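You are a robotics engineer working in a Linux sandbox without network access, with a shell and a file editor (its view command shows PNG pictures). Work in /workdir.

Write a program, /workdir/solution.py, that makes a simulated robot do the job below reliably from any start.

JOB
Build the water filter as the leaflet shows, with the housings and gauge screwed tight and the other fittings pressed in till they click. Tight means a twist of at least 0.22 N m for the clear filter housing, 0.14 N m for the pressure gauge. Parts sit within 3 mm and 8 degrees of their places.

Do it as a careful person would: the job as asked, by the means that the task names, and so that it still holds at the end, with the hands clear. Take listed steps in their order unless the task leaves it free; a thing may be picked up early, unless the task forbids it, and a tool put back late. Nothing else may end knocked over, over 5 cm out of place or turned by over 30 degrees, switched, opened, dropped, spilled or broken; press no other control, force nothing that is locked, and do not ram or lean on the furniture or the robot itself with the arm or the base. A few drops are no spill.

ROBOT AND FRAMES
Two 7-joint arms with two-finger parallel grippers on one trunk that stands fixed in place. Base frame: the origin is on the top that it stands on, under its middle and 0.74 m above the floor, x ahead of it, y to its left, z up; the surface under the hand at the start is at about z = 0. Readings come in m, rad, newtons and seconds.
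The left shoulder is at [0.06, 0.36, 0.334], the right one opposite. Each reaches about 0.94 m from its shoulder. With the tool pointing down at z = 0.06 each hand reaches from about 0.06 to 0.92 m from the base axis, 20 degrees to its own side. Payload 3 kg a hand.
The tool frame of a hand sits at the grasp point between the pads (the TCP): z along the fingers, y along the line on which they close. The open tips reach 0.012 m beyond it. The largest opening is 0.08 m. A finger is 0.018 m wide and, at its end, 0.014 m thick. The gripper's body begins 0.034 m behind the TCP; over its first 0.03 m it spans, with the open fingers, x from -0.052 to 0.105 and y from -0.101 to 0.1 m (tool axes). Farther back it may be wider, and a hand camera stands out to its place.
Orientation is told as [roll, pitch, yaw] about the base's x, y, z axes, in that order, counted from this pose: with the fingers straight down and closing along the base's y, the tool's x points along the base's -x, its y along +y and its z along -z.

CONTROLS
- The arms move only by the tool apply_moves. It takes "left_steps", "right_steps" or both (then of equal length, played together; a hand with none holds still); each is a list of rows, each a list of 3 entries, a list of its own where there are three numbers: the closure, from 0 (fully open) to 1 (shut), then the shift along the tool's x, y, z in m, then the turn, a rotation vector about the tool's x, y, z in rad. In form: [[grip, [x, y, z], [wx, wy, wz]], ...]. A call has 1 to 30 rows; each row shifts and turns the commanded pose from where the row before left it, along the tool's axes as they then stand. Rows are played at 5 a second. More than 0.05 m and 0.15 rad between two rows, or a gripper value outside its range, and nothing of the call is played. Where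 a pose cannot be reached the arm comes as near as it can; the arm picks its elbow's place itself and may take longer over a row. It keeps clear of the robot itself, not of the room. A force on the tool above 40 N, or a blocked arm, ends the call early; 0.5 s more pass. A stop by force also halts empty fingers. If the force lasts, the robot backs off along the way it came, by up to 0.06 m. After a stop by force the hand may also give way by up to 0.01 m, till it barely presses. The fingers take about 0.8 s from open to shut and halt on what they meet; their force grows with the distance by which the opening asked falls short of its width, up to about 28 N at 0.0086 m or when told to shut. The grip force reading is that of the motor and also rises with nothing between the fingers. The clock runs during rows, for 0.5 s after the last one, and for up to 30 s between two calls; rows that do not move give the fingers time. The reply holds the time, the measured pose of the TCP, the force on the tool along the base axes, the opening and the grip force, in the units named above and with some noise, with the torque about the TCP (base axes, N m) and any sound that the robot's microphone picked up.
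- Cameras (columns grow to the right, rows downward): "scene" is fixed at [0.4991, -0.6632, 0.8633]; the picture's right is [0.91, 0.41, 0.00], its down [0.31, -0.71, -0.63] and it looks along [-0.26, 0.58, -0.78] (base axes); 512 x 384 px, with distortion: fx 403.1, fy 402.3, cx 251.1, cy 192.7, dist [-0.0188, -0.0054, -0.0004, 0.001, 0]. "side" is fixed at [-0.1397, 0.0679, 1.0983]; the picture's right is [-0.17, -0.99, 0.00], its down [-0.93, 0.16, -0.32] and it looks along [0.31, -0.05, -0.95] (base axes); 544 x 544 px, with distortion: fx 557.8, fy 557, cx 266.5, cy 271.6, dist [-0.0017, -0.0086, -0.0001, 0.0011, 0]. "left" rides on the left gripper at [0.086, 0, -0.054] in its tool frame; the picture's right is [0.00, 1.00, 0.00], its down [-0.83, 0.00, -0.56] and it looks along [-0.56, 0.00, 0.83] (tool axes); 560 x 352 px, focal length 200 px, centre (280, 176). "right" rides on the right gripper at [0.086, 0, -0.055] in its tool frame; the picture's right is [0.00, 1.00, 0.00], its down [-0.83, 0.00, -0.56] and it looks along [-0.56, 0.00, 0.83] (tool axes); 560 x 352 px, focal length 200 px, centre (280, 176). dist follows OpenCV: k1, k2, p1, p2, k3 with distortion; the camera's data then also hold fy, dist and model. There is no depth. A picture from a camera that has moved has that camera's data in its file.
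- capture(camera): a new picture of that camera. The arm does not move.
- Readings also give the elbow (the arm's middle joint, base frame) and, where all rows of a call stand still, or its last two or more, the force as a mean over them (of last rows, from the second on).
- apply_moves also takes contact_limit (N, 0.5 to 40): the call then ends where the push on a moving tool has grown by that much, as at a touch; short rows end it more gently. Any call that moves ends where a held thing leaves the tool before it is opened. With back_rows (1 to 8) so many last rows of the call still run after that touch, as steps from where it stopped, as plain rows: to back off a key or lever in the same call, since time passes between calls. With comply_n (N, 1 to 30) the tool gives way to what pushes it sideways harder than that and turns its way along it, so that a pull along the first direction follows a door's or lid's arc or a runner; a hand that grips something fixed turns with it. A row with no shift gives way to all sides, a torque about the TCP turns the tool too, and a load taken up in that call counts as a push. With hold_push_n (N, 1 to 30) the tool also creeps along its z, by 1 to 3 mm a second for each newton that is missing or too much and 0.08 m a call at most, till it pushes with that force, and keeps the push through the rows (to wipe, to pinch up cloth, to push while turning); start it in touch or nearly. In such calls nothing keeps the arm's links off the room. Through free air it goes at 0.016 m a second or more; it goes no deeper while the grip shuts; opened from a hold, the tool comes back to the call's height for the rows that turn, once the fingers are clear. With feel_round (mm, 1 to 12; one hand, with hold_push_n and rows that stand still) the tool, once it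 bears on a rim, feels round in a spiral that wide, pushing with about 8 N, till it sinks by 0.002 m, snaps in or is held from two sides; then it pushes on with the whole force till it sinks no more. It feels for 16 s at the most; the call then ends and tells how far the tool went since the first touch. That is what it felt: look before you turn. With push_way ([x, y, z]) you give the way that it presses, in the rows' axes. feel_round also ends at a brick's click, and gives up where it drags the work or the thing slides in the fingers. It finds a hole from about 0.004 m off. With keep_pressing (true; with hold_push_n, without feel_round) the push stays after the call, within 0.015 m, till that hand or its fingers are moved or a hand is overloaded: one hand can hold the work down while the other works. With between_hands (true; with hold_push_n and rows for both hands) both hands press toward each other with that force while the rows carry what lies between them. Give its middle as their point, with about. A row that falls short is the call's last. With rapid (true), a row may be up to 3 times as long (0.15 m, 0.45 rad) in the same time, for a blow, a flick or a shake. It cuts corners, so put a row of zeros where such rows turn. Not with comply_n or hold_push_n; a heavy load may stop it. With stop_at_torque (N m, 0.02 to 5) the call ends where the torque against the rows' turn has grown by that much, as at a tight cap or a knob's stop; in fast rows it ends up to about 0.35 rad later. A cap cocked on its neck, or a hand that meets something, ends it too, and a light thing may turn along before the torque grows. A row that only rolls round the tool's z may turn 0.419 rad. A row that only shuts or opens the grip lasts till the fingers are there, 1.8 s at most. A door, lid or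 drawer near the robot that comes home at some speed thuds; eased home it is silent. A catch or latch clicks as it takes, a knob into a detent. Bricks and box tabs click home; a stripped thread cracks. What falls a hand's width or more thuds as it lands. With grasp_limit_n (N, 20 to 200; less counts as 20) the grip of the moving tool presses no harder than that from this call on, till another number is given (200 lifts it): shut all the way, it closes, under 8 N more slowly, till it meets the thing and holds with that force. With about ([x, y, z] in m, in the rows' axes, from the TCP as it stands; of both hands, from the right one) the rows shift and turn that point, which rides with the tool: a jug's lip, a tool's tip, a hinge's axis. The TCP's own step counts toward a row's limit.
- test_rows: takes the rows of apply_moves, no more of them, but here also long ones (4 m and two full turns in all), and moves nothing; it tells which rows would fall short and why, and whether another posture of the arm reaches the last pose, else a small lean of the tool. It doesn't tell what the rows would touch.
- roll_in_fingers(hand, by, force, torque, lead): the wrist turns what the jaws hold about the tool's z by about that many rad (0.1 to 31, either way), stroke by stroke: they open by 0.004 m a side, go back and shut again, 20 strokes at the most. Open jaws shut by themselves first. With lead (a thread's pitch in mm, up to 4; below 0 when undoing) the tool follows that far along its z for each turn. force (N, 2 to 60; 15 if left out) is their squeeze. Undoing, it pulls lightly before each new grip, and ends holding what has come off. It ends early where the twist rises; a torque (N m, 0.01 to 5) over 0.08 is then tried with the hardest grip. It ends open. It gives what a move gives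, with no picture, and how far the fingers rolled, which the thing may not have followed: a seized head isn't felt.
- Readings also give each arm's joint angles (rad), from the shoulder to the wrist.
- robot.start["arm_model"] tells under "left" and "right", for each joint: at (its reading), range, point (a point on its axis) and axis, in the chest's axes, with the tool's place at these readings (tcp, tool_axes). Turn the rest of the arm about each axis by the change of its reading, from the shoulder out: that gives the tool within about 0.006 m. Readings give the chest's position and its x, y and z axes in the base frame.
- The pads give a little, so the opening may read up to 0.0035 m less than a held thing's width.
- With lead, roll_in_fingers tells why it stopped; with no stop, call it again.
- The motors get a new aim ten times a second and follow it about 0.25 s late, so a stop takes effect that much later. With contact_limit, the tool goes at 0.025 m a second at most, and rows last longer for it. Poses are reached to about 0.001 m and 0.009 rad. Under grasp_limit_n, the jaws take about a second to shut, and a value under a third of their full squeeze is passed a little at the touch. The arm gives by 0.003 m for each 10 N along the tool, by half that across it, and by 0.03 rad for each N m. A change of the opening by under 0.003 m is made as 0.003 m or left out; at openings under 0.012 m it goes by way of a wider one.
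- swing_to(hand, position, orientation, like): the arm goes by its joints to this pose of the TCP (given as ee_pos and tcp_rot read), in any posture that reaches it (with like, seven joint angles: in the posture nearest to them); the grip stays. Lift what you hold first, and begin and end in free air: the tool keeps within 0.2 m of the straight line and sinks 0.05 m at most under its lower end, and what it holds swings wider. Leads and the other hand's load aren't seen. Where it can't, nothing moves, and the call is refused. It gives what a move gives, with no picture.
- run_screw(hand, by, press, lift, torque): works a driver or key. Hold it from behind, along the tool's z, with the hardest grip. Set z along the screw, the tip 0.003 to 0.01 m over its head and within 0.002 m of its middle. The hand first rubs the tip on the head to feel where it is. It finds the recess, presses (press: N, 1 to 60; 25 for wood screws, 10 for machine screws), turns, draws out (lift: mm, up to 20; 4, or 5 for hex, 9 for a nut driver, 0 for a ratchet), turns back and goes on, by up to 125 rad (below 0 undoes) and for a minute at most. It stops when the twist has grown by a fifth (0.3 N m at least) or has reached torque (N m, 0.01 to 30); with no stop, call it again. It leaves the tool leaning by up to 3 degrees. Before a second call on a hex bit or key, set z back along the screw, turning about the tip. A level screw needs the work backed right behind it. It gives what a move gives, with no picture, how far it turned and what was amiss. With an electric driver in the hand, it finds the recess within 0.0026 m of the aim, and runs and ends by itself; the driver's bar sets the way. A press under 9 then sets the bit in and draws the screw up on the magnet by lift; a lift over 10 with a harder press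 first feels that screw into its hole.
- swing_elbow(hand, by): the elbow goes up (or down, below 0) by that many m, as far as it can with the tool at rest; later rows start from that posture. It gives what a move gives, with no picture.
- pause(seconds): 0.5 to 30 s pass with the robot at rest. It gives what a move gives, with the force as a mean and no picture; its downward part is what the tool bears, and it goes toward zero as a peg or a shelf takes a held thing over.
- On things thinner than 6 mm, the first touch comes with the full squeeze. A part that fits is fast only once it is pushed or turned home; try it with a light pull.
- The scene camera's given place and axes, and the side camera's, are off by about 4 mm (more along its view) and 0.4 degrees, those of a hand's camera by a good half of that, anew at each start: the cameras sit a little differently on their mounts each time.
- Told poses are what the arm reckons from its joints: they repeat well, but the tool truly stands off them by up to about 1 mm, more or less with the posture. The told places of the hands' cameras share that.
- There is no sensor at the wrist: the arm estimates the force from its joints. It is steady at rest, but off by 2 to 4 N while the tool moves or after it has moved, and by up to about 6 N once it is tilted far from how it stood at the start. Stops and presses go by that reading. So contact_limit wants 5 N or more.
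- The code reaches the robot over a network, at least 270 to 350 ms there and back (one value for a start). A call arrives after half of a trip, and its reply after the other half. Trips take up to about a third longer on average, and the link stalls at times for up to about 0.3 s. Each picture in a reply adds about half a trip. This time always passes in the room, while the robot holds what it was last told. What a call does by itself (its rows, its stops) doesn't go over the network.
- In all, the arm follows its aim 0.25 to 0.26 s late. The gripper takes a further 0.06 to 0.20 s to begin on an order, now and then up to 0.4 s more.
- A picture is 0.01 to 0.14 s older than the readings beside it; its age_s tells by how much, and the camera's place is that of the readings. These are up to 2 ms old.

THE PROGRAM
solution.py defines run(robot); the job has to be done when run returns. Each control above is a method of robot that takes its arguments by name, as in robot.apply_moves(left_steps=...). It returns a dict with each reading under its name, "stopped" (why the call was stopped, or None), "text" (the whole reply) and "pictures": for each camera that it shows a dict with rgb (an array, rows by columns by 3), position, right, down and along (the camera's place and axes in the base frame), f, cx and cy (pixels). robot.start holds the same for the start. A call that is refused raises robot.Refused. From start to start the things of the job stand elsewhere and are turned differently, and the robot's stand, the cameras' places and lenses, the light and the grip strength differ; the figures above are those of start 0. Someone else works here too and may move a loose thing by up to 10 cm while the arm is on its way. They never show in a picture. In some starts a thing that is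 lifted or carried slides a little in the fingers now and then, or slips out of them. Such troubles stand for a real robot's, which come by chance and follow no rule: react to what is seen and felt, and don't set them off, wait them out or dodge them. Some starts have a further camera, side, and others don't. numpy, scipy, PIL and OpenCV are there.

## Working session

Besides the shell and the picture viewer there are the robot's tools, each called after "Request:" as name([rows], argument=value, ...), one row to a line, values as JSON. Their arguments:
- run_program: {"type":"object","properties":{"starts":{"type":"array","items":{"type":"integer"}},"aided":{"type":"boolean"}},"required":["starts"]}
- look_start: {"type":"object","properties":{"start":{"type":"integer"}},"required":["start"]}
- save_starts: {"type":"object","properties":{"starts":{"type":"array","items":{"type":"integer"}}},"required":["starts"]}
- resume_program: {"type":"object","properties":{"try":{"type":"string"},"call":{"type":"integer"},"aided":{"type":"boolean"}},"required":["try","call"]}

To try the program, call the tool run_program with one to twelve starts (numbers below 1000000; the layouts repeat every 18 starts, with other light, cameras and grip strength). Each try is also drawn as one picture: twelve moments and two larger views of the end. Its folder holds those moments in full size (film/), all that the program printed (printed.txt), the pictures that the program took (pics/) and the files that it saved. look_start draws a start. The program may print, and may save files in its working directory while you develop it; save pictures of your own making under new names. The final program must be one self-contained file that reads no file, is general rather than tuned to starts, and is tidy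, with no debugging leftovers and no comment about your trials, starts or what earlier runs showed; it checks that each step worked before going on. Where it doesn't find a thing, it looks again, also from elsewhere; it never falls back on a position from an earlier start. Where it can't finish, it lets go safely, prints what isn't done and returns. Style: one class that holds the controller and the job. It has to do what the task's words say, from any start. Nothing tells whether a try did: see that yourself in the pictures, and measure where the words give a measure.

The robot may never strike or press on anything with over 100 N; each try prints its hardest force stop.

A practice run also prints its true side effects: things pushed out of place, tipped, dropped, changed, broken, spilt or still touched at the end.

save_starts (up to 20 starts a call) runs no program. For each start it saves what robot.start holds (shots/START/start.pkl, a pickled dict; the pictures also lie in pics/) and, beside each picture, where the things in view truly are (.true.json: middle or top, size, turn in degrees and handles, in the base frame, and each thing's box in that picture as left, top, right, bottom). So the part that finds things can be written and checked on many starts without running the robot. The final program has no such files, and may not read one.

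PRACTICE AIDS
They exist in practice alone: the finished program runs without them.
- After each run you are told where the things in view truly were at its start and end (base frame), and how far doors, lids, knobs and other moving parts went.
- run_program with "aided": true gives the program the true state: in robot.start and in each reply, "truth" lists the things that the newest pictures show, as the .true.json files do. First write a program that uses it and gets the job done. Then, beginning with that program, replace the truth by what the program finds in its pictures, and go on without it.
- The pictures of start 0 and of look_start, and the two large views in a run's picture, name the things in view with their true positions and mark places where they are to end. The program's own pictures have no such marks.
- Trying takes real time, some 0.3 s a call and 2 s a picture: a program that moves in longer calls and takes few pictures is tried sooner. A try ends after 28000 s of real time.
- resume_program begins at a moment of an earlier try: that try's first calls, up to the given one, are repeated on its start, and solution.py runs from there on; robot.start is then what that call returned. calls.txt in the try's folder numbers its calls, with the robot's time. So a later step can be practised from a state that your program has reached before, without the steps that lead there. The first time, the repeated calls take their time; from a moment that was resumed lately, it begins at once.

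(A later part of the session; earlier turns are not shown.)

View /workdir/view/a.png

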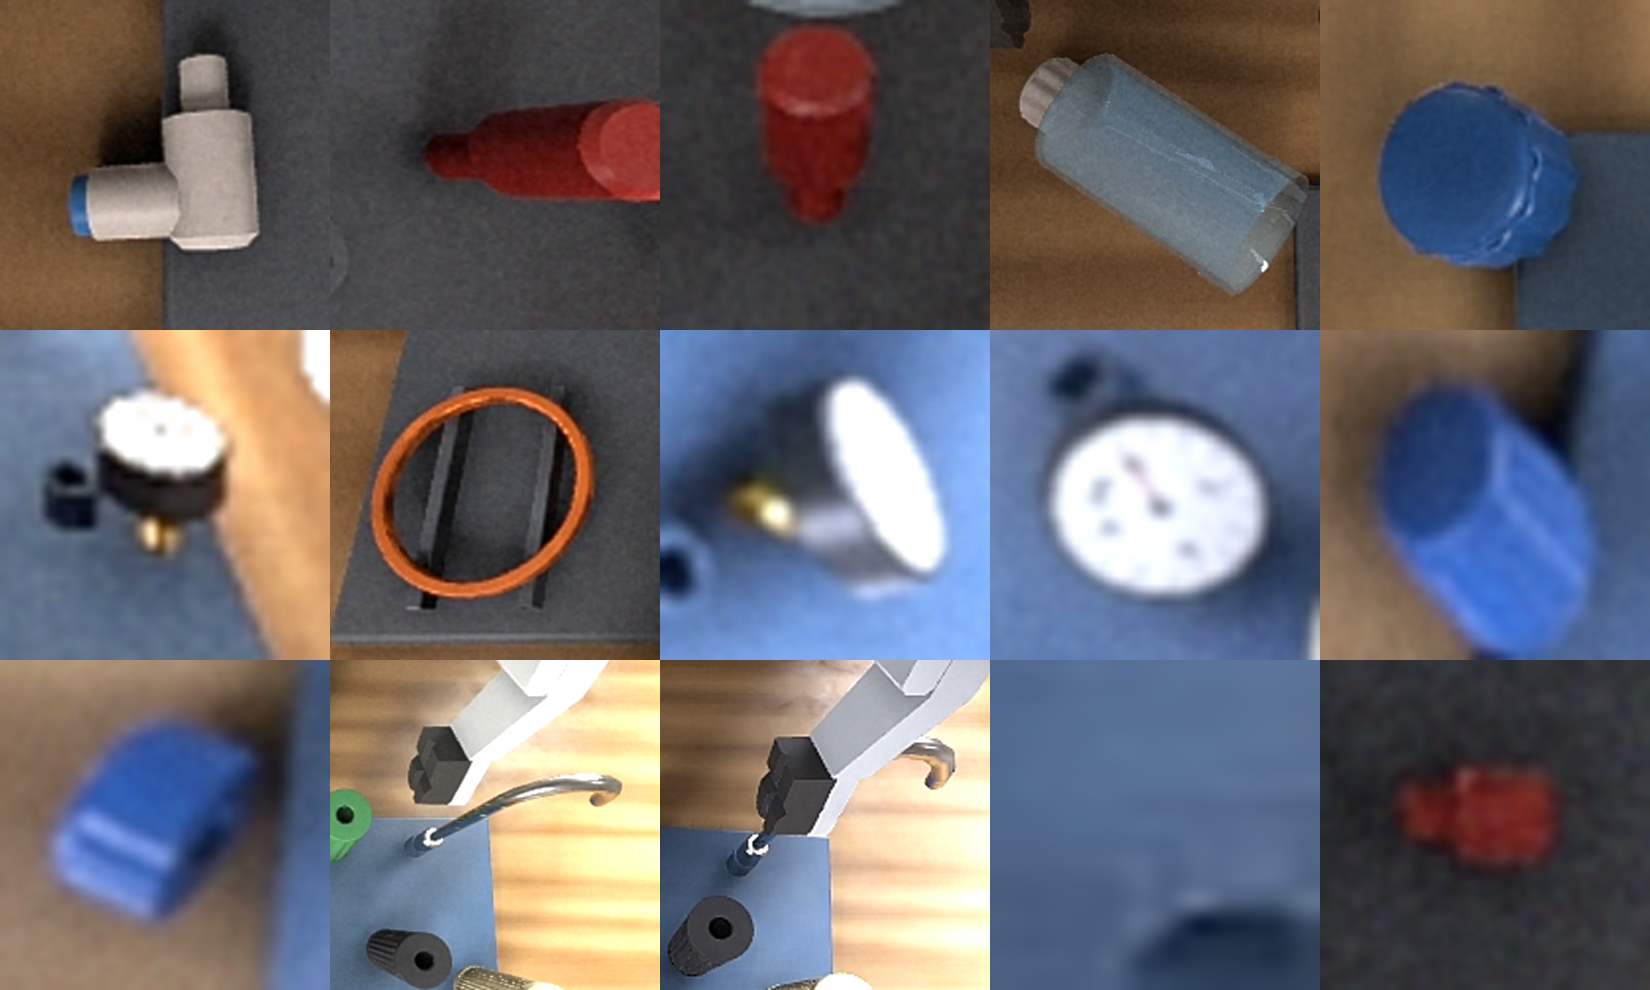

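```bash
cd /workdir && ls -la . src tools view | head -120
```

```text
.:
total 44
drwxr-xr-x  9 agent agent 4096 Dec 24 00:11 .
drwxr-xr-x 22 root  root  4096 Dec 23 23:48 ..
drwxr-xr-x  2 agent agent 4096 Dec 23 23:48 pics
drwxr-xr-x 23 agent agent 4096 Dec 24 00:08 runs
drwxr-xr-x 22 agent agent 4096 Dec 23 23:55 shots
-rw-r--r--  1 agent agent 2937 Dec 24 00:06 solution.py
drwxr-xr-x  2 agent agent 4096 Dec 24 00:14 src
drwxr-xr-x  3 agent agent 4096 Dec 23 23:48 start0
drwxr-xr-x  2 agent agent 4096 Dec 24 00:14 tools
drwxr-xr-x  2 agent agent 4096 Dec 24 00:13 view

src:
total 32
drwxr-xr-x 2 agent agent 4096 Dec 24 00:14 .
drwxr-xr-x 9 agent agent 4096 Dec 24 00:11 ..
-rw-r--r-- 1 agent agent 9146 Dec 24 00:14 10_geometry.py
-rw-r--r-- 1 agent agent 1438 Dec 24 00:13 20_models.py
-rw-r--r-- 1 agent agent 4851 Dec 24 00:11 30_vision.py

tools:
total 48
drwxr-xr-x 2 agent agent 4096 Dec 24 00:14 .
drwxr-xr-x 9 agent agent 4096 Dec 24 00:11 ..
-rw-r--r-- 1 agent agent 1986 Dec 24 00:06 basic.py
-rw-r--r-- 1 agent agent  754 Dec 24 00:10 data.py
-rw-r--r-- 1 agent agent 1611 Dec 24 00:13 lib.py
-rw-r--r-- 1 agent agent 1975 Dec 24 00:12 m_base.py
-rw-r--r-- 1 agent agent  593 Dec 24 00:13 m_cal.py
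-rw-r--r-- 1 agent agent 1106 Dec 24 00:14 m_pad.py
-rw-r--r-- 1 agent agent 2837 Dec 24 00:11 measure.py
-rw-r--r-- 1 agent agent  751 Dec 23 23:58 mont.py
-rw-r--r-- 1 agent agent 1049 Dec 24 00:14 t.py
-rw-r--r-- 1 agent agent  659 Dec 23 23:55 truths.py

view:
total 16500
drwxr-xr-x 2 agent agent    4096 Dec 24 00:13 .
drwxr-xr-x 9 agent agent    4096 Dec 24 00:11 ..
-rw-r--r-- 1 agent agent 1557991 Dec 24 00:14 a.png
-rw-r--r-- 1 agent agent 3389200 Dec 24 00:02 b.png
-rw-r--r-- 1 agent agent    8994 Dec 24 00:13 cal.pkl
-rw-r--r-- 1 agent agent 2424482 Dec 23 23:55 scene0.png
-rw-r--r-- 1 agent agent 2457967 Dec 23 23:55 scene1.png
-rw-r--r-- 1 agent agent 3604715 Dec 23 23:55 side0.png
-rw-r--r-- 1 agent agent 3387827 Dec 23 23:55 side1.png
-rw-r--r-- 1 agent agent   34275 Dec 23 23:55 truths.txt
```

```bash
cd /workdir && cat src/10_geometry.py src/20_models.py src/30_vision.py
```

```text
import math
from types import SimpleNamespace as Record

import cv2
import numpy as np
from scipy.spatial.transform import Rotation

MM = 0.001
DEG = math.pi / 180
X, Y, Z = np.eye(3)
DOWN = np.diag([-1.0, 1.0, -1.0])


# ------------------------------------------------------------------ poses

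def unit(v):
    return np.asarray(v, float) / (np.linalg.norm(v) + 1e-12)


def length(v):
    return float(np.linalg.norm(v))


def wrap(angle):
    return (angle + math.pi) % (2 * math.pi) - math.pi


def turn(vector):
    """The rotation matrix of a rotation vector."""
    return cv2.Rodrigues(np.asarray(vector, float))[0]


def turn_vector(matrix):
    return Rotation.from_matrix(matrix[:3, :3]).as_rotvec()


def turn_onto(a, b):
    """The shortest rotation that takes direction a to direction b."""
    axis = np.cross(a, b)
    if length(axis) < 1e-9:
        axis = 1e-9 * np.cross(a, Y if abs(a[1]) < 0.9 else X)
    return turn(unit(axis) * math.atan2(length(axis), np.dot(a, b)))


def angle_between(a, b):
    return math.atan2(length(np.cross(a, b)), np.dot(a, b))


def level(azimuth):
    return np.array([math.cos(azimuth), math.sin(azimuth), 0.0])


def azimuth_of(v):
    return math.atan2(v[1], v[0])


def frame(place=(0, 0, 0), axes=np.eye(3)):
    pose = np.eye(4)
    pose[:3, :3], pose[:3, 3] = axes, place
    return pose


def inverse(pose):
    return frame(-pose[:3, 3] @ pose[:3, :3], pose[:3, :3].T)


def carry(pose, points):
    """Points given in a frame, told in the frame's parent."""
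    return np.asarray(points) @ pose[:3, :3].T + pose[:3, 3]


def local(pose, points):
    return (np.asarray(points) - pose[:3, 3]) @ pose[:3, :3]


def shifted(pose, by):
    return frame(pose[:3, 3] + by, pose[:3, :3])


def turned(pose, rotation, about):
    return frame(about + rotation @ (pose[:3, 3] - about), rotation @ pose[:3, :3])


def pose_gap(a, b):
    """Distance and angle between two poses."""
    cosine = (np.sum(a[:3, :3] * b[:3, :3]) - 1) / 2
    return length(a[:3, 3] - b[:3, 3]), math.acos(min(1.0, max(-1.0, cosine)))


def between(a, b, step, angle):
    """Evenly spaced poses from a (left out) to b."""
    shift, spin = b[:3, 3] - a[:3, 3], turn_vector(a[:3, :3].T @ b[:3, :3])
    count = max(1, math.ceil(length(shift) / step - 1e-6), math.ceil(length(spin) / angle - 1e-6))
    return [frame(a[:3, 3] + shift * k / count, a[:3, :3] @ turn(spin * k / count)) for k in range(1, count + 1)]


# ----------------------------------------------------------------- shapes

def rod(start, end, radius, colour=None, bore=0.0, rims="SEse"):
    """A cylinder or tube, sizes in mm. A single number stands for a point on the z axis.

    `rims` names the rims that show as edges: the outer Start and End, the inner start and end.
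    """
    start, end = (np.array(p if np.ndim(p) else (0, 0, p), float) * MM for p in (start, end))
    return Record(pose=frame(start, turn_onto(Z, unit(end - start))), height=length(end - start),
                  radius=radius * MM, bore=bore * MM, colour=colour, rims=rims)


def pipe(points, radius, colour):
    return [rod(a, b, radius, colour, rims="") for a, b in zip(points, points[1:])]


def block(low, high, colour=None, within=np.eye(4), edges=True):
    """A box between two corners, in mm."""
    low, high = np.array(low, float) * MM, np.array(high, float) * MM
    return Record(pose=within @ frame((low + high) / 2), half=np.abs(high - low) / 2, colour=colour, edges=edges)


def make_shape(rods=(), blocks=(), step=3 * MM):
    """A union of rods and blocks, with points every `step` along its sharp edges."""
    def spread(span, least=1):
        count = max(least, int(span / step + 0.37))
        return (np.arange(count)[:, None] + 0.5) / count

    points, tangents, side_rod, side_height = [np.zeros((0, 3))], [np.zeros((0, 3))], [], []
    for index, r in enumerate(rods):
        for rim in r.rims:
            radius, height = r.radius if rim in "SE" else r.bore, r.height if rim in "Ee" else 0
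            if radius:
                angles = 2 * math.pi * spread(2 * math.pi * radius, 12)
                points.append(carry(r.pose, radius * (np.cos(angles) * X + np.sin(angles) * Y) + height * Z))
                tangents.append((np.cos(angles) * Y - np.sin(angles) * X) @ r.pose[:3, :3].T)
        heights = r.height * spread(r.height)[:, 0]
        side_rod += [index] * len(heights)
        side_height += list(heights)
    for b in blocks:
        for axis in range(3 * b.edges):
            along, first, second = np.roll(np.eye(3), -axis, 0)
            for corner in (first + second, first - second, second - first, -first - second):
                line = ((2 * spread(2 * b.half[axis]) - 1) * along + corner) * b.half
                points.append(carry(b.pose, line))
                tangents.append(np.tile(b.pose[:3, axis], (len(line), 1)))
    shape = Record(rods=list(rods), blocks=list(blocks), points=np.vstack(points), tangents=np.vstack(tangents),
                   side_rod=np.array(side_rod, int), side_height=np.array(side_height),
                   start=np.array([r.pose[:3, 3] for r in rods]).reshape(-1, 3),
                   axis=np.array([r.pose[:3, 2] for r in rods]).reshape(-1, 3),
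                   height=np.array([r.height for r in rods]), radius=np.array([r.radius for r in rods]),
                   bore=np.array([r.bore for r in rods]))
    ends = np.vstack([shape.start, shape.start + shape.axis * shape.height[:, None]])
    pad = np.tile(shape.radius[:, None] * np.sqrt(np.abs(1 - shape.axis ** 2)), (2, 1))
    extent = np.vstack([shape.points, ends - pad, ends + pad])
    shape.middle = (extent.min(0) + extent.max(0)) / 2
    shape.reach = length(extent.max(0) - shape.middle)
    return shape


def cast(shape, eye, rays, shrink=0.0):
    """For each ray and solid: how many ray lengths from the eye it is first met (inf for a miss)."""
    hits = []
    with np.errstate(all="ignore"):
        if shape.rods:
            offset = eye - shape.start
            rise, lead = rays @ shape.axis.T, np.sum(offset * shape.axis, 1)
            a = np.sum(rays ** 2, 1)[:, None] - rise ** 2 + 1e-18
            b = rays @ offset.T - rise * lead
            base = b * b - a * (np.sum(offset ** 2, 1) - lead ** 2)
            outer = np.sqrt(base + a * (shape.radius - shrink) * np.abs(shape.radius - shrink))
            inner = np.sqrt(base + a * np.where(shape.bore > 0, shape.bore + shrink, 0) ** 2)
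            foot, head = (shrink - lead) / rise, (shape.height - shrink - lead) / rise
            enter = np.maximum((-b - outer) / a, np.minimum(foot, head))
            leave = np.minimum((-b + outer) / a, np.maximum(foot, head))
            enter = np.where(np.abs(enter * a + b) < inner, (inner - b) / a, enter)
            hits.append(np.where((enter < leave) & (leave > 0), enter, np.inf))
        for box in shape.blocks:
            origin, way, half = local(box.pose, eye), rays @ box.pose[:3, :3], box.half - shrink
            near, far = (-half - origin) / way, (half - origin) / way
            enter, leave = np.minimum(near, far).max(1), np.maximum(near, far).min(1)
            hits.append(np.where((enter < leave) & (leave > 0), enter, np.inf)[:, None])
    return np.hstack(hits)


def outline(shape, eye):
    """Points and tangents of a shape's edges and silhouettes from an eye point, and which of them it shows."""
    points, tangents = shape.points, shape.tangents
    if shape.rods:
        offset = eye - shape.start
        offset = offset - shape.axis * np.sum(offset * shape.axis, 1)[:, None]
        distance = np.linalg.norm(offset, axis=1) + 1e-9
        toward = offset / distance[:, None]
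        cosine = np.minimum(1.0, shape.radius / distance)
        front = toward * (shape.radius * cosine * (cosine < 1))[:, None]
        across = np.cross(shape.axis, toward) * (shape.radius * np.sqrt(1 - cosine ** 2))[:, None]
        k = shape.side_rod
        spine = shape.start[k] + shape.axis[k] * shape.side_height[:, None] + front[k]
        points = np.vstack([points, spine + across[k], spine - across[k]])
        tangents = np.vstack([tangents, shape.axis[k], shape.axis[k]])
    return points, tangents, cast(shape, eye, points - eye, 0.15 * MM).min(1) > 1


def clearance(shape, points):
    """Signed distances from points in the shape's frame to it; tubes count as solid."""
    nearest = np.full(len(points), np.inf)
    if shape.rods:
        rise = points @ shape.axis.T - np.sum(shape.start * shape.axis, 1)
        square = np.sum(points ** 2, 1)[:, None] - 2 * points @ shape.start.T + np.sum(shape.start ** 2, 1)
        radial = np.sqrt(np.abs(square - rise ** 2)) - shape.radius
        axial = np.abs(rise - shape.height / 2) - shape.height / 2
        outside = np.hypot(np.maximum(radial, 0), np.maximum(axial, 0))
        nearest = (outside + np.minimum(np.maximum(radial, axial), 0)).min(1)
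    for box in shape.blocks:
        over = np.abs(local(box.pose, points)) - box.half
        outside = np.sqrt(np.sum(np.maximum(over, 0) ** 2, 1))
        nearest = np.minimum(nearest, outside + np.minimum(over.max(1), 0))
    return nearest


def finger_blocks(opening):
    half = opening / 2 / MM
    steps = ((9, 0, 14, -9, 12), (10, 6, 21, -19, -9), (11, 10, 27, -35, -19))
    return [block((-w, side * (half + inner), top), (w, side * (half + outer), tip))
            for side in (-1, 1) for w, inner, outer, top, tip in steps]


PALM = [block((-19, -102, -60), (19, 102, -34))]

DECK = 34
COLLARS = [(-86, 24), (0, 24), (86, 24)]
PORTS = {"elbow": (-120, -44), "gauge": (-60, -44), "stopper": (0, -44), "knob": (60, -44), "spout": (120, -44)}


def base_shape():
    rods = []
    for x, y in COLLARS:
        rods += [rod((x, y, DECK), (x, y, 48.5), 23.9, bore=21.8, rims="S"),
                 rod((x, y, 37), (x, y, 50.7), 22.4, bore=21.8, rims="se"), rod((x, y, 37), (x, y, 56), 6.4)]
    for port, radius, bore, top in (("elbow", 10, 5.1, 47.7), ("gauge", 9, 5.2, 45.5), ("stopper", 9, 4.9, 45.5),
                                    ("knob", 9, 0, 40), ("knob", 3.9, 0, 52.5), ("spout", 11, 6.2, 53.5)):
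        rods.append(rod(PORTS[port] + (DECK,), PORTS[port] + (top,), radius, bore=bore, rims="SEe"))
    for z in (3.5, DECK - 3.5):
        rods += pipe([(141.5 * a, 66.5 * b, z) for a, b in ((1, 1), (-1, 1), (-1, -1), (1, -1), (1, 1))], 3.5, None)
    return make_shape(rods, [block((-145, -70, 3.5), (145, 70, DECK - 3.5), edges=False),
                             block((-141.5, -66.5, 0), (141.5, 66.5, DECK), edges=False)], 4 * MM)


BASE = base_shape()


# --------------------------------------------------------- pictures, edges

def camera_pose(view):
    """Where a picture was taken from: the told pose with the camera's found mounting error."""
    return view.told @ view.mount.error


def project(view, points):
    seen = local(camera_pose(view), points)
    return seen[..., :2] / np.maximum(seen[..., 2:], 1e-3) * view.focal + view.centre


def sample(image, pixels):
    pixels = np.asarray(pixels, np.float32)
    grid = pixels.reshape(len(pixels), -1, 2)
    values = cv2.remap(image, grid, None, cv2.INTER_LINEAR, borderMode=cv2.BORDER_CONSTANT)
    return values.reshape(pixels.shape[:-1] + image.shape[2:])


def in_sight(view, points, screens=()):
    """Which points lie in the picture, not behind the fingers or the given (shape, pose) pairs."""
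    shown = sample(view.free, project(view, points)) > 0.99
    eye = camera_pose(view)[:3, 3]
    for shape, pose in screens:
        rays, to_middle = points[shown] - eye, carry(pose, shape.middle) - eye
        along = np.clip(rays @ to_middle / np.sum(rays ** 2, 1), 0, 1)
        if len(rays) and np.linalg.norm(rays * along[:, None] - to_middle, axis=1).min() < shape.reach:
            shown[shown] = cast(shape, local(pose, eye), rays @ pose[:3, :3], 0.5 * MM).min(1) > 0.985
    return shown


def trace(view, shape, pose, screens=()):
    """The shown outline of a shape: its points, their pixels, and the outline's normals in the picture."""
    points, tangents, shown = outline(shape, local(pose, camera_pose(view)[:3, 3]))
    points, tangents = carry(pose, points[shown]), tangents[shown] @ pose[:3, :3].T
    if len(points):
        shown = in_sight(view, points, screens)
        points, tangents = points[shown], tangents[shown]
    pixels = project(view, points)
    run = project(view, points + 1e-4 * tangents) - pixels
    return points, pixels, run[:, ::-1] * (1, -1) / (np.linalg.norm(run, axis=1, keepdims=True) + 1e-12)


def find_edges(view, pixels, normals, spread):
    """Offsets in pixels to the likeliest edge along each normal, and how clear that edge is (0 to 1)."""
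    steps = np.arange(-math.ceil(5 * spread) - 3, math.ceil(5 * spread) + 4) * 0.5
    line = pixels[:, None] + steps[None, :, None] * normals[:, None]
    slope_x, slope_y = sample(view.slope_x, line), sample(view.slope_y, line)
    nx, ny = normals[:, None, :1], normals[:, None, 1:]
    across = np.linalg.norm(slope_x * nx + slope_y * ny, axis=2)
    along = np.linalg.norm(slope_y * nx - slope_x * ny, axis=2)
    before, here, after = across[:, :-2], across[:, 1:-1], across[:, 2:]
    faint = sample(view.faint, pixels)[:, None]
    clear = here ** 2 / (here ** 2 + faint ** 2 + 4 * along[:, 1:-1] ** 2) * ((here >= before) & (here > after))
    best = np.argmax(clear * here ** 0.3 * np.exp(-0.5 * (steps[1:-1] / spread) ** 2), axis=1)
    pick = np.arange(len(pixels)), best
    shift = 0.25 * (before[pick] - after[pick]) / np.minimum(before[pick] - 2 * here[pick] + after[pick], -1e-9)
    return steps[1:-1][best] + np.clip(shift, -0.25, 0.25), clear[pick]


def pixel_rates(view, points, normals):
    """How far outline points move along their normals, in pixels, for each metre that they are shifted."""
    camera = camera_pose(view)
    seen = local(camera, points)
    depth = seen[:, 2:]
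    rates = np.hstack([normals, -np.sum(normals * seen[:, :2], 1, keepdims=True) / depth]) * view.focal / depth
    return rates @ camera[:3, :3].T


def make_view(picture, mount, tool, opening):
    """A hand camera's picture with its slopes and the mask of what the gripper leaves free."""
    axes = Rotation.from_matrix(np.column_stack([picture[k] for k in ("right", "down", "along")])).as_matrix()
    rgb = np.asarray(picture["rgb"], np.float32)
    smooth = cv2.GaussianBlur(rgb, (0, 0), 0.7)
    view = Record(told=frame(picture["position"], axes), mount=mount, tool=tool, opening=opening, rgb=smooth,
                  focal=picture["f"], centre=np.array([picture["cx"], picture["cy"]]) - 0.5, maps={},
                  slope_x=cv2.Scharr(smooth, -1, 1, 0) / 32, slope_y=cv2.Scharr(smooth, -1, 0, 1) / 32)
    grain = np.percentile(np.linalg.norm(view.slope_x, axis=2), 30)
    view.faint = (2.0 * grain + 0.3 + 0.012 * cv2.GaussianBlur(rgb.mean(2), (0, 0), 3)).astype(np.float32)
    free = np.ones(rgb.shape[:2], np.uint8)
    corners = np.array([(a, b, c) for a in (-1, 1) for b in (-1, 1) for c in (-1, 1)])
    for box in finger_blocks(opening) + PALM:
        pixels = project(view, carry(tool @ box.pose, corners * box.half))
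        cv2.fillConvexPoly(free, cv2.convexHull(np.clip(pixels, -4000, 4000).astype(np.int32)), 0)
    free = cv2.erode(free, np.ones((2 * mount.doubt + 1,) * 2, np.uint8))
    free[:3] = free[-3:] = free[:, :3] = free[:, -3:] = 0
    view.free = free.astype(np.float32)
    return view
```

```bash
cd /workdir && cat tools/lib.py tools/data.py tools/measure.py tools/basic.py tools/mont.py tools/m_pad.py tools/m_cal.py
```

```text
import glob as _g
for _f in sorted(_g.glob('/workdir/src/[1-5]*.py')): exec(compile(open(_f).read(),_f,'exec'))
from data import *
def tool_of(read,h): return frame(read[h+'_ee_pos'],Rotation.from_euler('xyz',read[h+'_tcp_rot']).as_matrix()@DOWN)
def new_mount(): return Record(error=np.eye(4),doubt=8,white=np.ones(3))
def views_of(shots,mounts=None):
    mounts=mounts or {h:new_mount() for h in ('left','right')}
    out=[]
    for s in shots:
        v=make_view(s['pic'],mounts[s['h']],tool_of(s['read'],s['h']),s['read'][s['h']+'_opening']); v.raw=s['pic']['rgb']; v.h=s['h']; v.truth=s.get('truth'); out.append(v)
    return out
def draw(view,items,scale=3,box=None,gain=None,col=(255,255,0)):
    P=[trace(view,sh,po)[1] for sh,po in items]
    if box is None:
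        A=np.vstack(P)
        if not len(A): return np.zeros((8,8,3),np.uint8)
        box=[max(0,int(A[:,0].min()-8)),max(0,int(A[:,1].min()-8)),int(A[:,0].max()+9),int(A[:,1].max()+9)]
    im=view.raw[box[1]:box[3],box[0]:box[2]].astype(np.float32)
    if scale>50: scale=scale/max(im.shape[:2])
    im=np.clip(im*(gain or 240/np.percentile(im,99.5)),0,255).astype(np.uint8)
    im=cv2.resize(im,None,fx=scale,fy=scale,interpolation=cv2.INTER_CUBIC)
    for p in np.vstack(P) if P else []:
        cv2.circle(im,tuple(np.round(((p-box[:2]+0.5)*scale-0.5)*16).astype(int).tolist()),10,col,-1,cv2.LINE_AA,4)
    return im
def cal_views(s):
    c=pickle.load(open('/workdir/view/cal.pkl','rb'))[s]
    m={h:new_mount() for h in ('left','right')}
    for h in m: m[h].error=c[h]; m[h].doubt=3
    return views_of(load(s)['shots'],m),c['base']
import pickle,glob,numpy as np,cv2
def load(s): return pickle.load(open(glob.glob(f'/workdir/runs/00[56]_start{s}/shots.pkl')[0],'rb'))
def mont(ims,path,c=3,s=1.0,rot=False):
    ims=[cv2.resize(np.ascontiguousarray(i[::-1,::-1] if rot else i),None,fx=s,fy=s,interpolation=cv2.INTER_CUBIC if s>1 else cv2.INTER_AREA) for i in ims]
    h=max(i.shape[0] for i in ims);w=max(i.shape[1] for i in ims)
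    M=np.zeros((h*((len(ims)+c-1)//c),w*min(c,len(ims)),3),np.uint8)
    for k,i in enumerate(ims): M[k//c*h:k//c*h+i.shape[0],k%c*w:k%c*w+i.shape[1]]=i
    cv2.imwrite(path,M[...,::-1])
def truth(s):
    d=load(s); th={}
    for sh in d['shots']:
        for t in sh['truth']: th[(t['name'],tuple(np.round(t['centre'],2)))]=t
    return list(th.values())
from lib import *
import scipy.sparse as sp, scipy.sparse.linalg as spl
def measure(build,par,free,obs,spreads,priors,wobble=(0.0005,0.0007),psig=3.0,verbose=True,mount_sig=(0.003,0.005)):
    """obs: list of (view, body) ; body Record(pose,doubt[,shape])."""
    bodies=list({id(b):b for v,b in obs}.values()); views=list({id(v):v for v,b in obs}.values()); mounts=list({id(v.mount):v.mount for v in views}.values())
    idx={}; n=len(free)
    for o in bodies+views+mounts: idx[id(o)]=n; n+=6
    sig=np.concatenate([[psig]*len(free)]+[b.doubt for b in bodies]+[[wobble[0]]*3+[wobble[1]]*3]*len(views)+[[mount_sig[0]]*3+[mount_sig[1]]*3]*len(mounts))
    tot=np.zeros(n)
    for spread in spreads:
        S=build(par); dS=[build({**par,k:par[k]+1e-4}) for k in free]
        H=np.diag(1/sig**2); g=-tot/sig**2; res=[]
        for v,b in obs:
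            own=hasattr(b,'shape'); sh=b.shape if own else S
            cam=camera_pose(v); pose=b.pose; eye=local(pose,cam[:3,3])
            P0,Tn,ok=outline(sh,eye); ok&=in_sight(v,carry(pose,P0),getattr(b,'screens',()))
            if ok.sum()<3: continue
            P=carry(pose,P0[ok]); px=project(v,P); run=project(v,P+1e-4*Tn[ok]@pose[:3,:3].T)-px
            N=run[:,::-1]*(1,-1)/(np.linalg.norm(run,axis=1,keepdims=True)+1e-12)
            off,cl=find_edges(v,px,N,spread); rate=pixel_rates(v,P,N)
            Js=np.zeros((len(P),len(free)))
            if not own:
                for k,d in enumerate(dS):
                    Q=outline(d,eye)[0]
                    if len(Q)==len(P0): Js[:,k]=np.sum((Q-P0)[ok]@pose[:3,:3].T*rate,1)/1e-4
            Jc=-np.hstack([rate@cam[:3,:3],np.cross(P-cam[:3,3],rate)@cam[:3,:3]])
            J=np.hstack([Js,rate,np.cross(P-pose[:3,3],rate),Jc*(0 if getattr(b,'held',0) else 1),Jc])
            w=cl/(1+(off/(0.5*spread))**2)**2/(0.5+spread)**2
            I=np.concatenate([np.arange(len(free))]+[idx[id(o)]+np.arange(6) for o in (b,v,v.mount)])
            H[np.ix_(I,I)]+=J.T@(J*w[:,None]); g[I]+=J.T@(w*off); res.append(np.abs(off[cl>0.5]))
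        d=np.linalg.solve(H,g); tot+=d
        for k,name in enumerate(free): par[name]+=d[k]
        for b in bodies: i=idx[id(b)]; b.pose=frame(b.pose[:3,3]+d[i:i+3],turn(d[i+3:i+6])@b.pose[:3,:3])
        for v in views: i=idx[id(v)]; v.told=v.told@frame(d[i:i+3],turn(d[i+3:i+6])); v.wob=tot[i:i+6]
        for m in mounts: i=idx[id(m)]; m.error=m.error@frame(d[i:i+3],turn(d[i+3:i+6]))
    if verbose:
        C=np.sqrt(np.diag(np.linalg.inv(H)))
        print('median res',np.median(np.concatenate(res)).round(3),' '.join(f'{k}={par[k]:.2f}({C[i]:.2f})' for i,k in enumerate(free)))
def tpose(t): return frame([t['centre'][0],t['centre'][1],t['foot_top_z'][0]],turn(Z*t['yaw']*DEG))
def named(ts,n): return [t for t in ts if n in t['name']]
FLAT=np.array([.01,.01,1e-5,1e-5,1e-5,.05])
import numpy as np, math
from scipy.spatial.transform import Rotation as Rot
_log=open("log.txt","w")
def print(*a): _log.write(" ".join(map(str,a))+"\n"); _log.flush()
R0=np.diag([-1.,1.,-1.])
def rv(v): return Rot.from_rotvec(v).as_matrix()
def Rz(a): return rv([0,0,a])
def Ry(a): return rv([0,a,0])
def Rx(a): return rv([a,0,0])
class B:
    def __init__(s,robot):
        s.r=robot; s.last=robot.start; s.cmd={}; s.log=[]; s.g={'left':0,'right':0}
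        for h in ('left','right'): s.cmd[h]=s.pose(h)
    def pose(s,h):
        return np.array(s.last[h+'_ee_pos']), Rot.from_euler('xyz',s.last[h+'_tcp_rot']).as_matrix()@R0
    def rows(s,h,p,R,step=0.04,turn=0.14,start=None):
        p0,Ra=start or s.cmd[h]; p=np.array(p,float)
        w=Rot.from_matrix(Ra.T@R).as_rotvec()
        n=max(1,math.ceil(np.linalg.norm(p-p0)/step),math.ceil(np.linalg.norm(w)/turn))
        out=[]
        for i in range(n):
            Ri=Ra@rv(w*i/n)
            out.append([s.g[h],(Ri.T@(p-p0)/n).tolist(),(w/n).tolist()])
        return out
    def go(s,h,p,R,step=0.04,turn=0.14,**k):
        rows=s.rows(h,p,R,step,turn)
        for i in range(0,len(rows),30):
            s.last=s.r.apply_moves(**{h+'_steps':rows[i:i+30]},**k)
            if s.last['stopped']: print('STOP',s.last['stopped']); break
        q,Q=s.pose(h)
        print(h,'err',np.round((q-p)*1000,1),np.round(Rot.from_matrix(Q@R.T).as_rotvec(),3),'t',s.last['time'],s.last[h+'_joint angles'])
        s.cmd[h]=s.pose(h) if s.last['stopped'] or np.linalg.norm(q-p)>0.004 else (np.array(p,float),R)
        if np.linalg.norm(q-p)>0.004: print(s.last['text'][:400])
        s.log.append({k:v for k,v in s.last.items() if k not in('pictures','truth')})
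        return s.last
    def campose(s,h,c,R):
        return np.array(c)-R@np.array([0.086,0,-0.054])
    def look(s,h,target,dist,R):
        al=R@np.array([-0.5626,0,0.8268])
        s.go(h,s.campose(h,np.array(target)-al*dist,R),R)
        return s.r.capture(camera=h)
import sys
from PIL import Image
import argparse
a=argparse.ArgumentParser(); a.add_argument('out'); a.add_argument('files',nargs='+'); a.add_argument('-c',type=int,default=3); a.add_argument('-s',type=float,default=1); a.add_argument('-r',action='store_true'); a.add_argument('-b',default=None)
a=a.parse_args()
ims=[Image.open(f).convert('RGB') for f in a.files]
if a.b: ims=[i.crop(tuple(map(int,a.b.split(',')))) for i in ims]
if a.r: ims=[i.rotate(180) for i in ims]
ims=[i.resize((int(i.width*a.s),int(i.height*a.s)),Image.LANCZOS) for i in ims]
w=max(i.width for i in ims);h=max(i.height for i in ims)
M=Image.new('RGB',(w*min(a.c,len(ims)),h*((len(ims)+a.c-1)//a.c)))
for k,i in enumerate(ims): M.paste(i,((k%a.c)*w,(k//a.c)*h))
M.save(a.out)
from measure import *
par=dict(x=8.7,zt=10,zb=-7.5,y1=8.2,y2=13,y3=24,z3=-26,x3=10.4,xf=-8.7,yi=15,zi=-24,xi=9,z2=-6)
def build(p):
    R=Record(**p); r=[]
    for s in (-1,1):
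        for a,b in (((R.x,1.5,R.zt),(R.x,R.y2-1.5,R.zt)),((R.x,R.y1,R.zb+1.5),(R.x,R.y1,R.zt-2)),((R.x,R.y2,R.z2+1),(R.x,R.y2,R.zt-2)),((R.x,R.y2,R.z2),(R.x3,R.y3,R.z3)),((R.xf,1.5,R.zb),(R.xf,R.y1-1.5,R.zb)),((-6,R.yi-8,R.zb),(6,R.yi-8,R.zb))):
            r+=pipe([(a[0],s*(40+a[1]),a[2]),(b[0],s*(40+b[1]),b[2])],0,None)
    return make_shape(r,[],0.0015)
obs=[]
for s in range(18):
    W,_=cal_views(s)
    for k in (0,3,6,9):
        W[k].free[:]=1; obs.append((W[k],Record(pose=W[k].tool.copy(),doubt=np.full(6,1e-6),held=1)))
before=[v.mount.error.copy() for v,b in obs]
measure(build,par,['zt','y1','y2','y3','zb','yi','z2','xf'],obs,[3,3,2,2,1.5,1,1,1,.7],None,mount_sig=(0.003,1e-5))
D=np.array([(v.mount.error-b)[:3,3]*1000 for (v,_),b in zip(obs,before)]); print(D.mean(0),D.std(0)); print(D[::2].reshape(18,6).round(1))
mont([draw(v,[(build(par),b.pose)],800) for v,b in obs[8:20]],'/workdir/view/a.png',2,rot=True)
from measure import *
out={}
for s in range(18):
    d=load(s); W=views_of(d['shots']); b=Record(pose=tpose(named(truth(s),'filter base')[0]),doubt=np.array([.0004,.0004,1e-5,1e-5,1e-5,.01]))
    measure(lambda p:BASE,{},[],[(v,b) for v in W],[6,5,4,3,3,2,2,1.5,1,1,.7],None,verbose=False)
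    out[s]=dict(base=b.pose,left=W[0].mount.error,right=W[6].mount.error)
pickle.dump(out,open('/workdir/view/cal.pkl','wb'))
A=np.array([np.r_[o[h][:3,3]*1000,turn_vector(o[h])/DEG] for o in out.values() for h in ('left','right')])
print(A.mean(0).round(2),A.std(0).round(2),np.abs(A).max(0).round(2))
```

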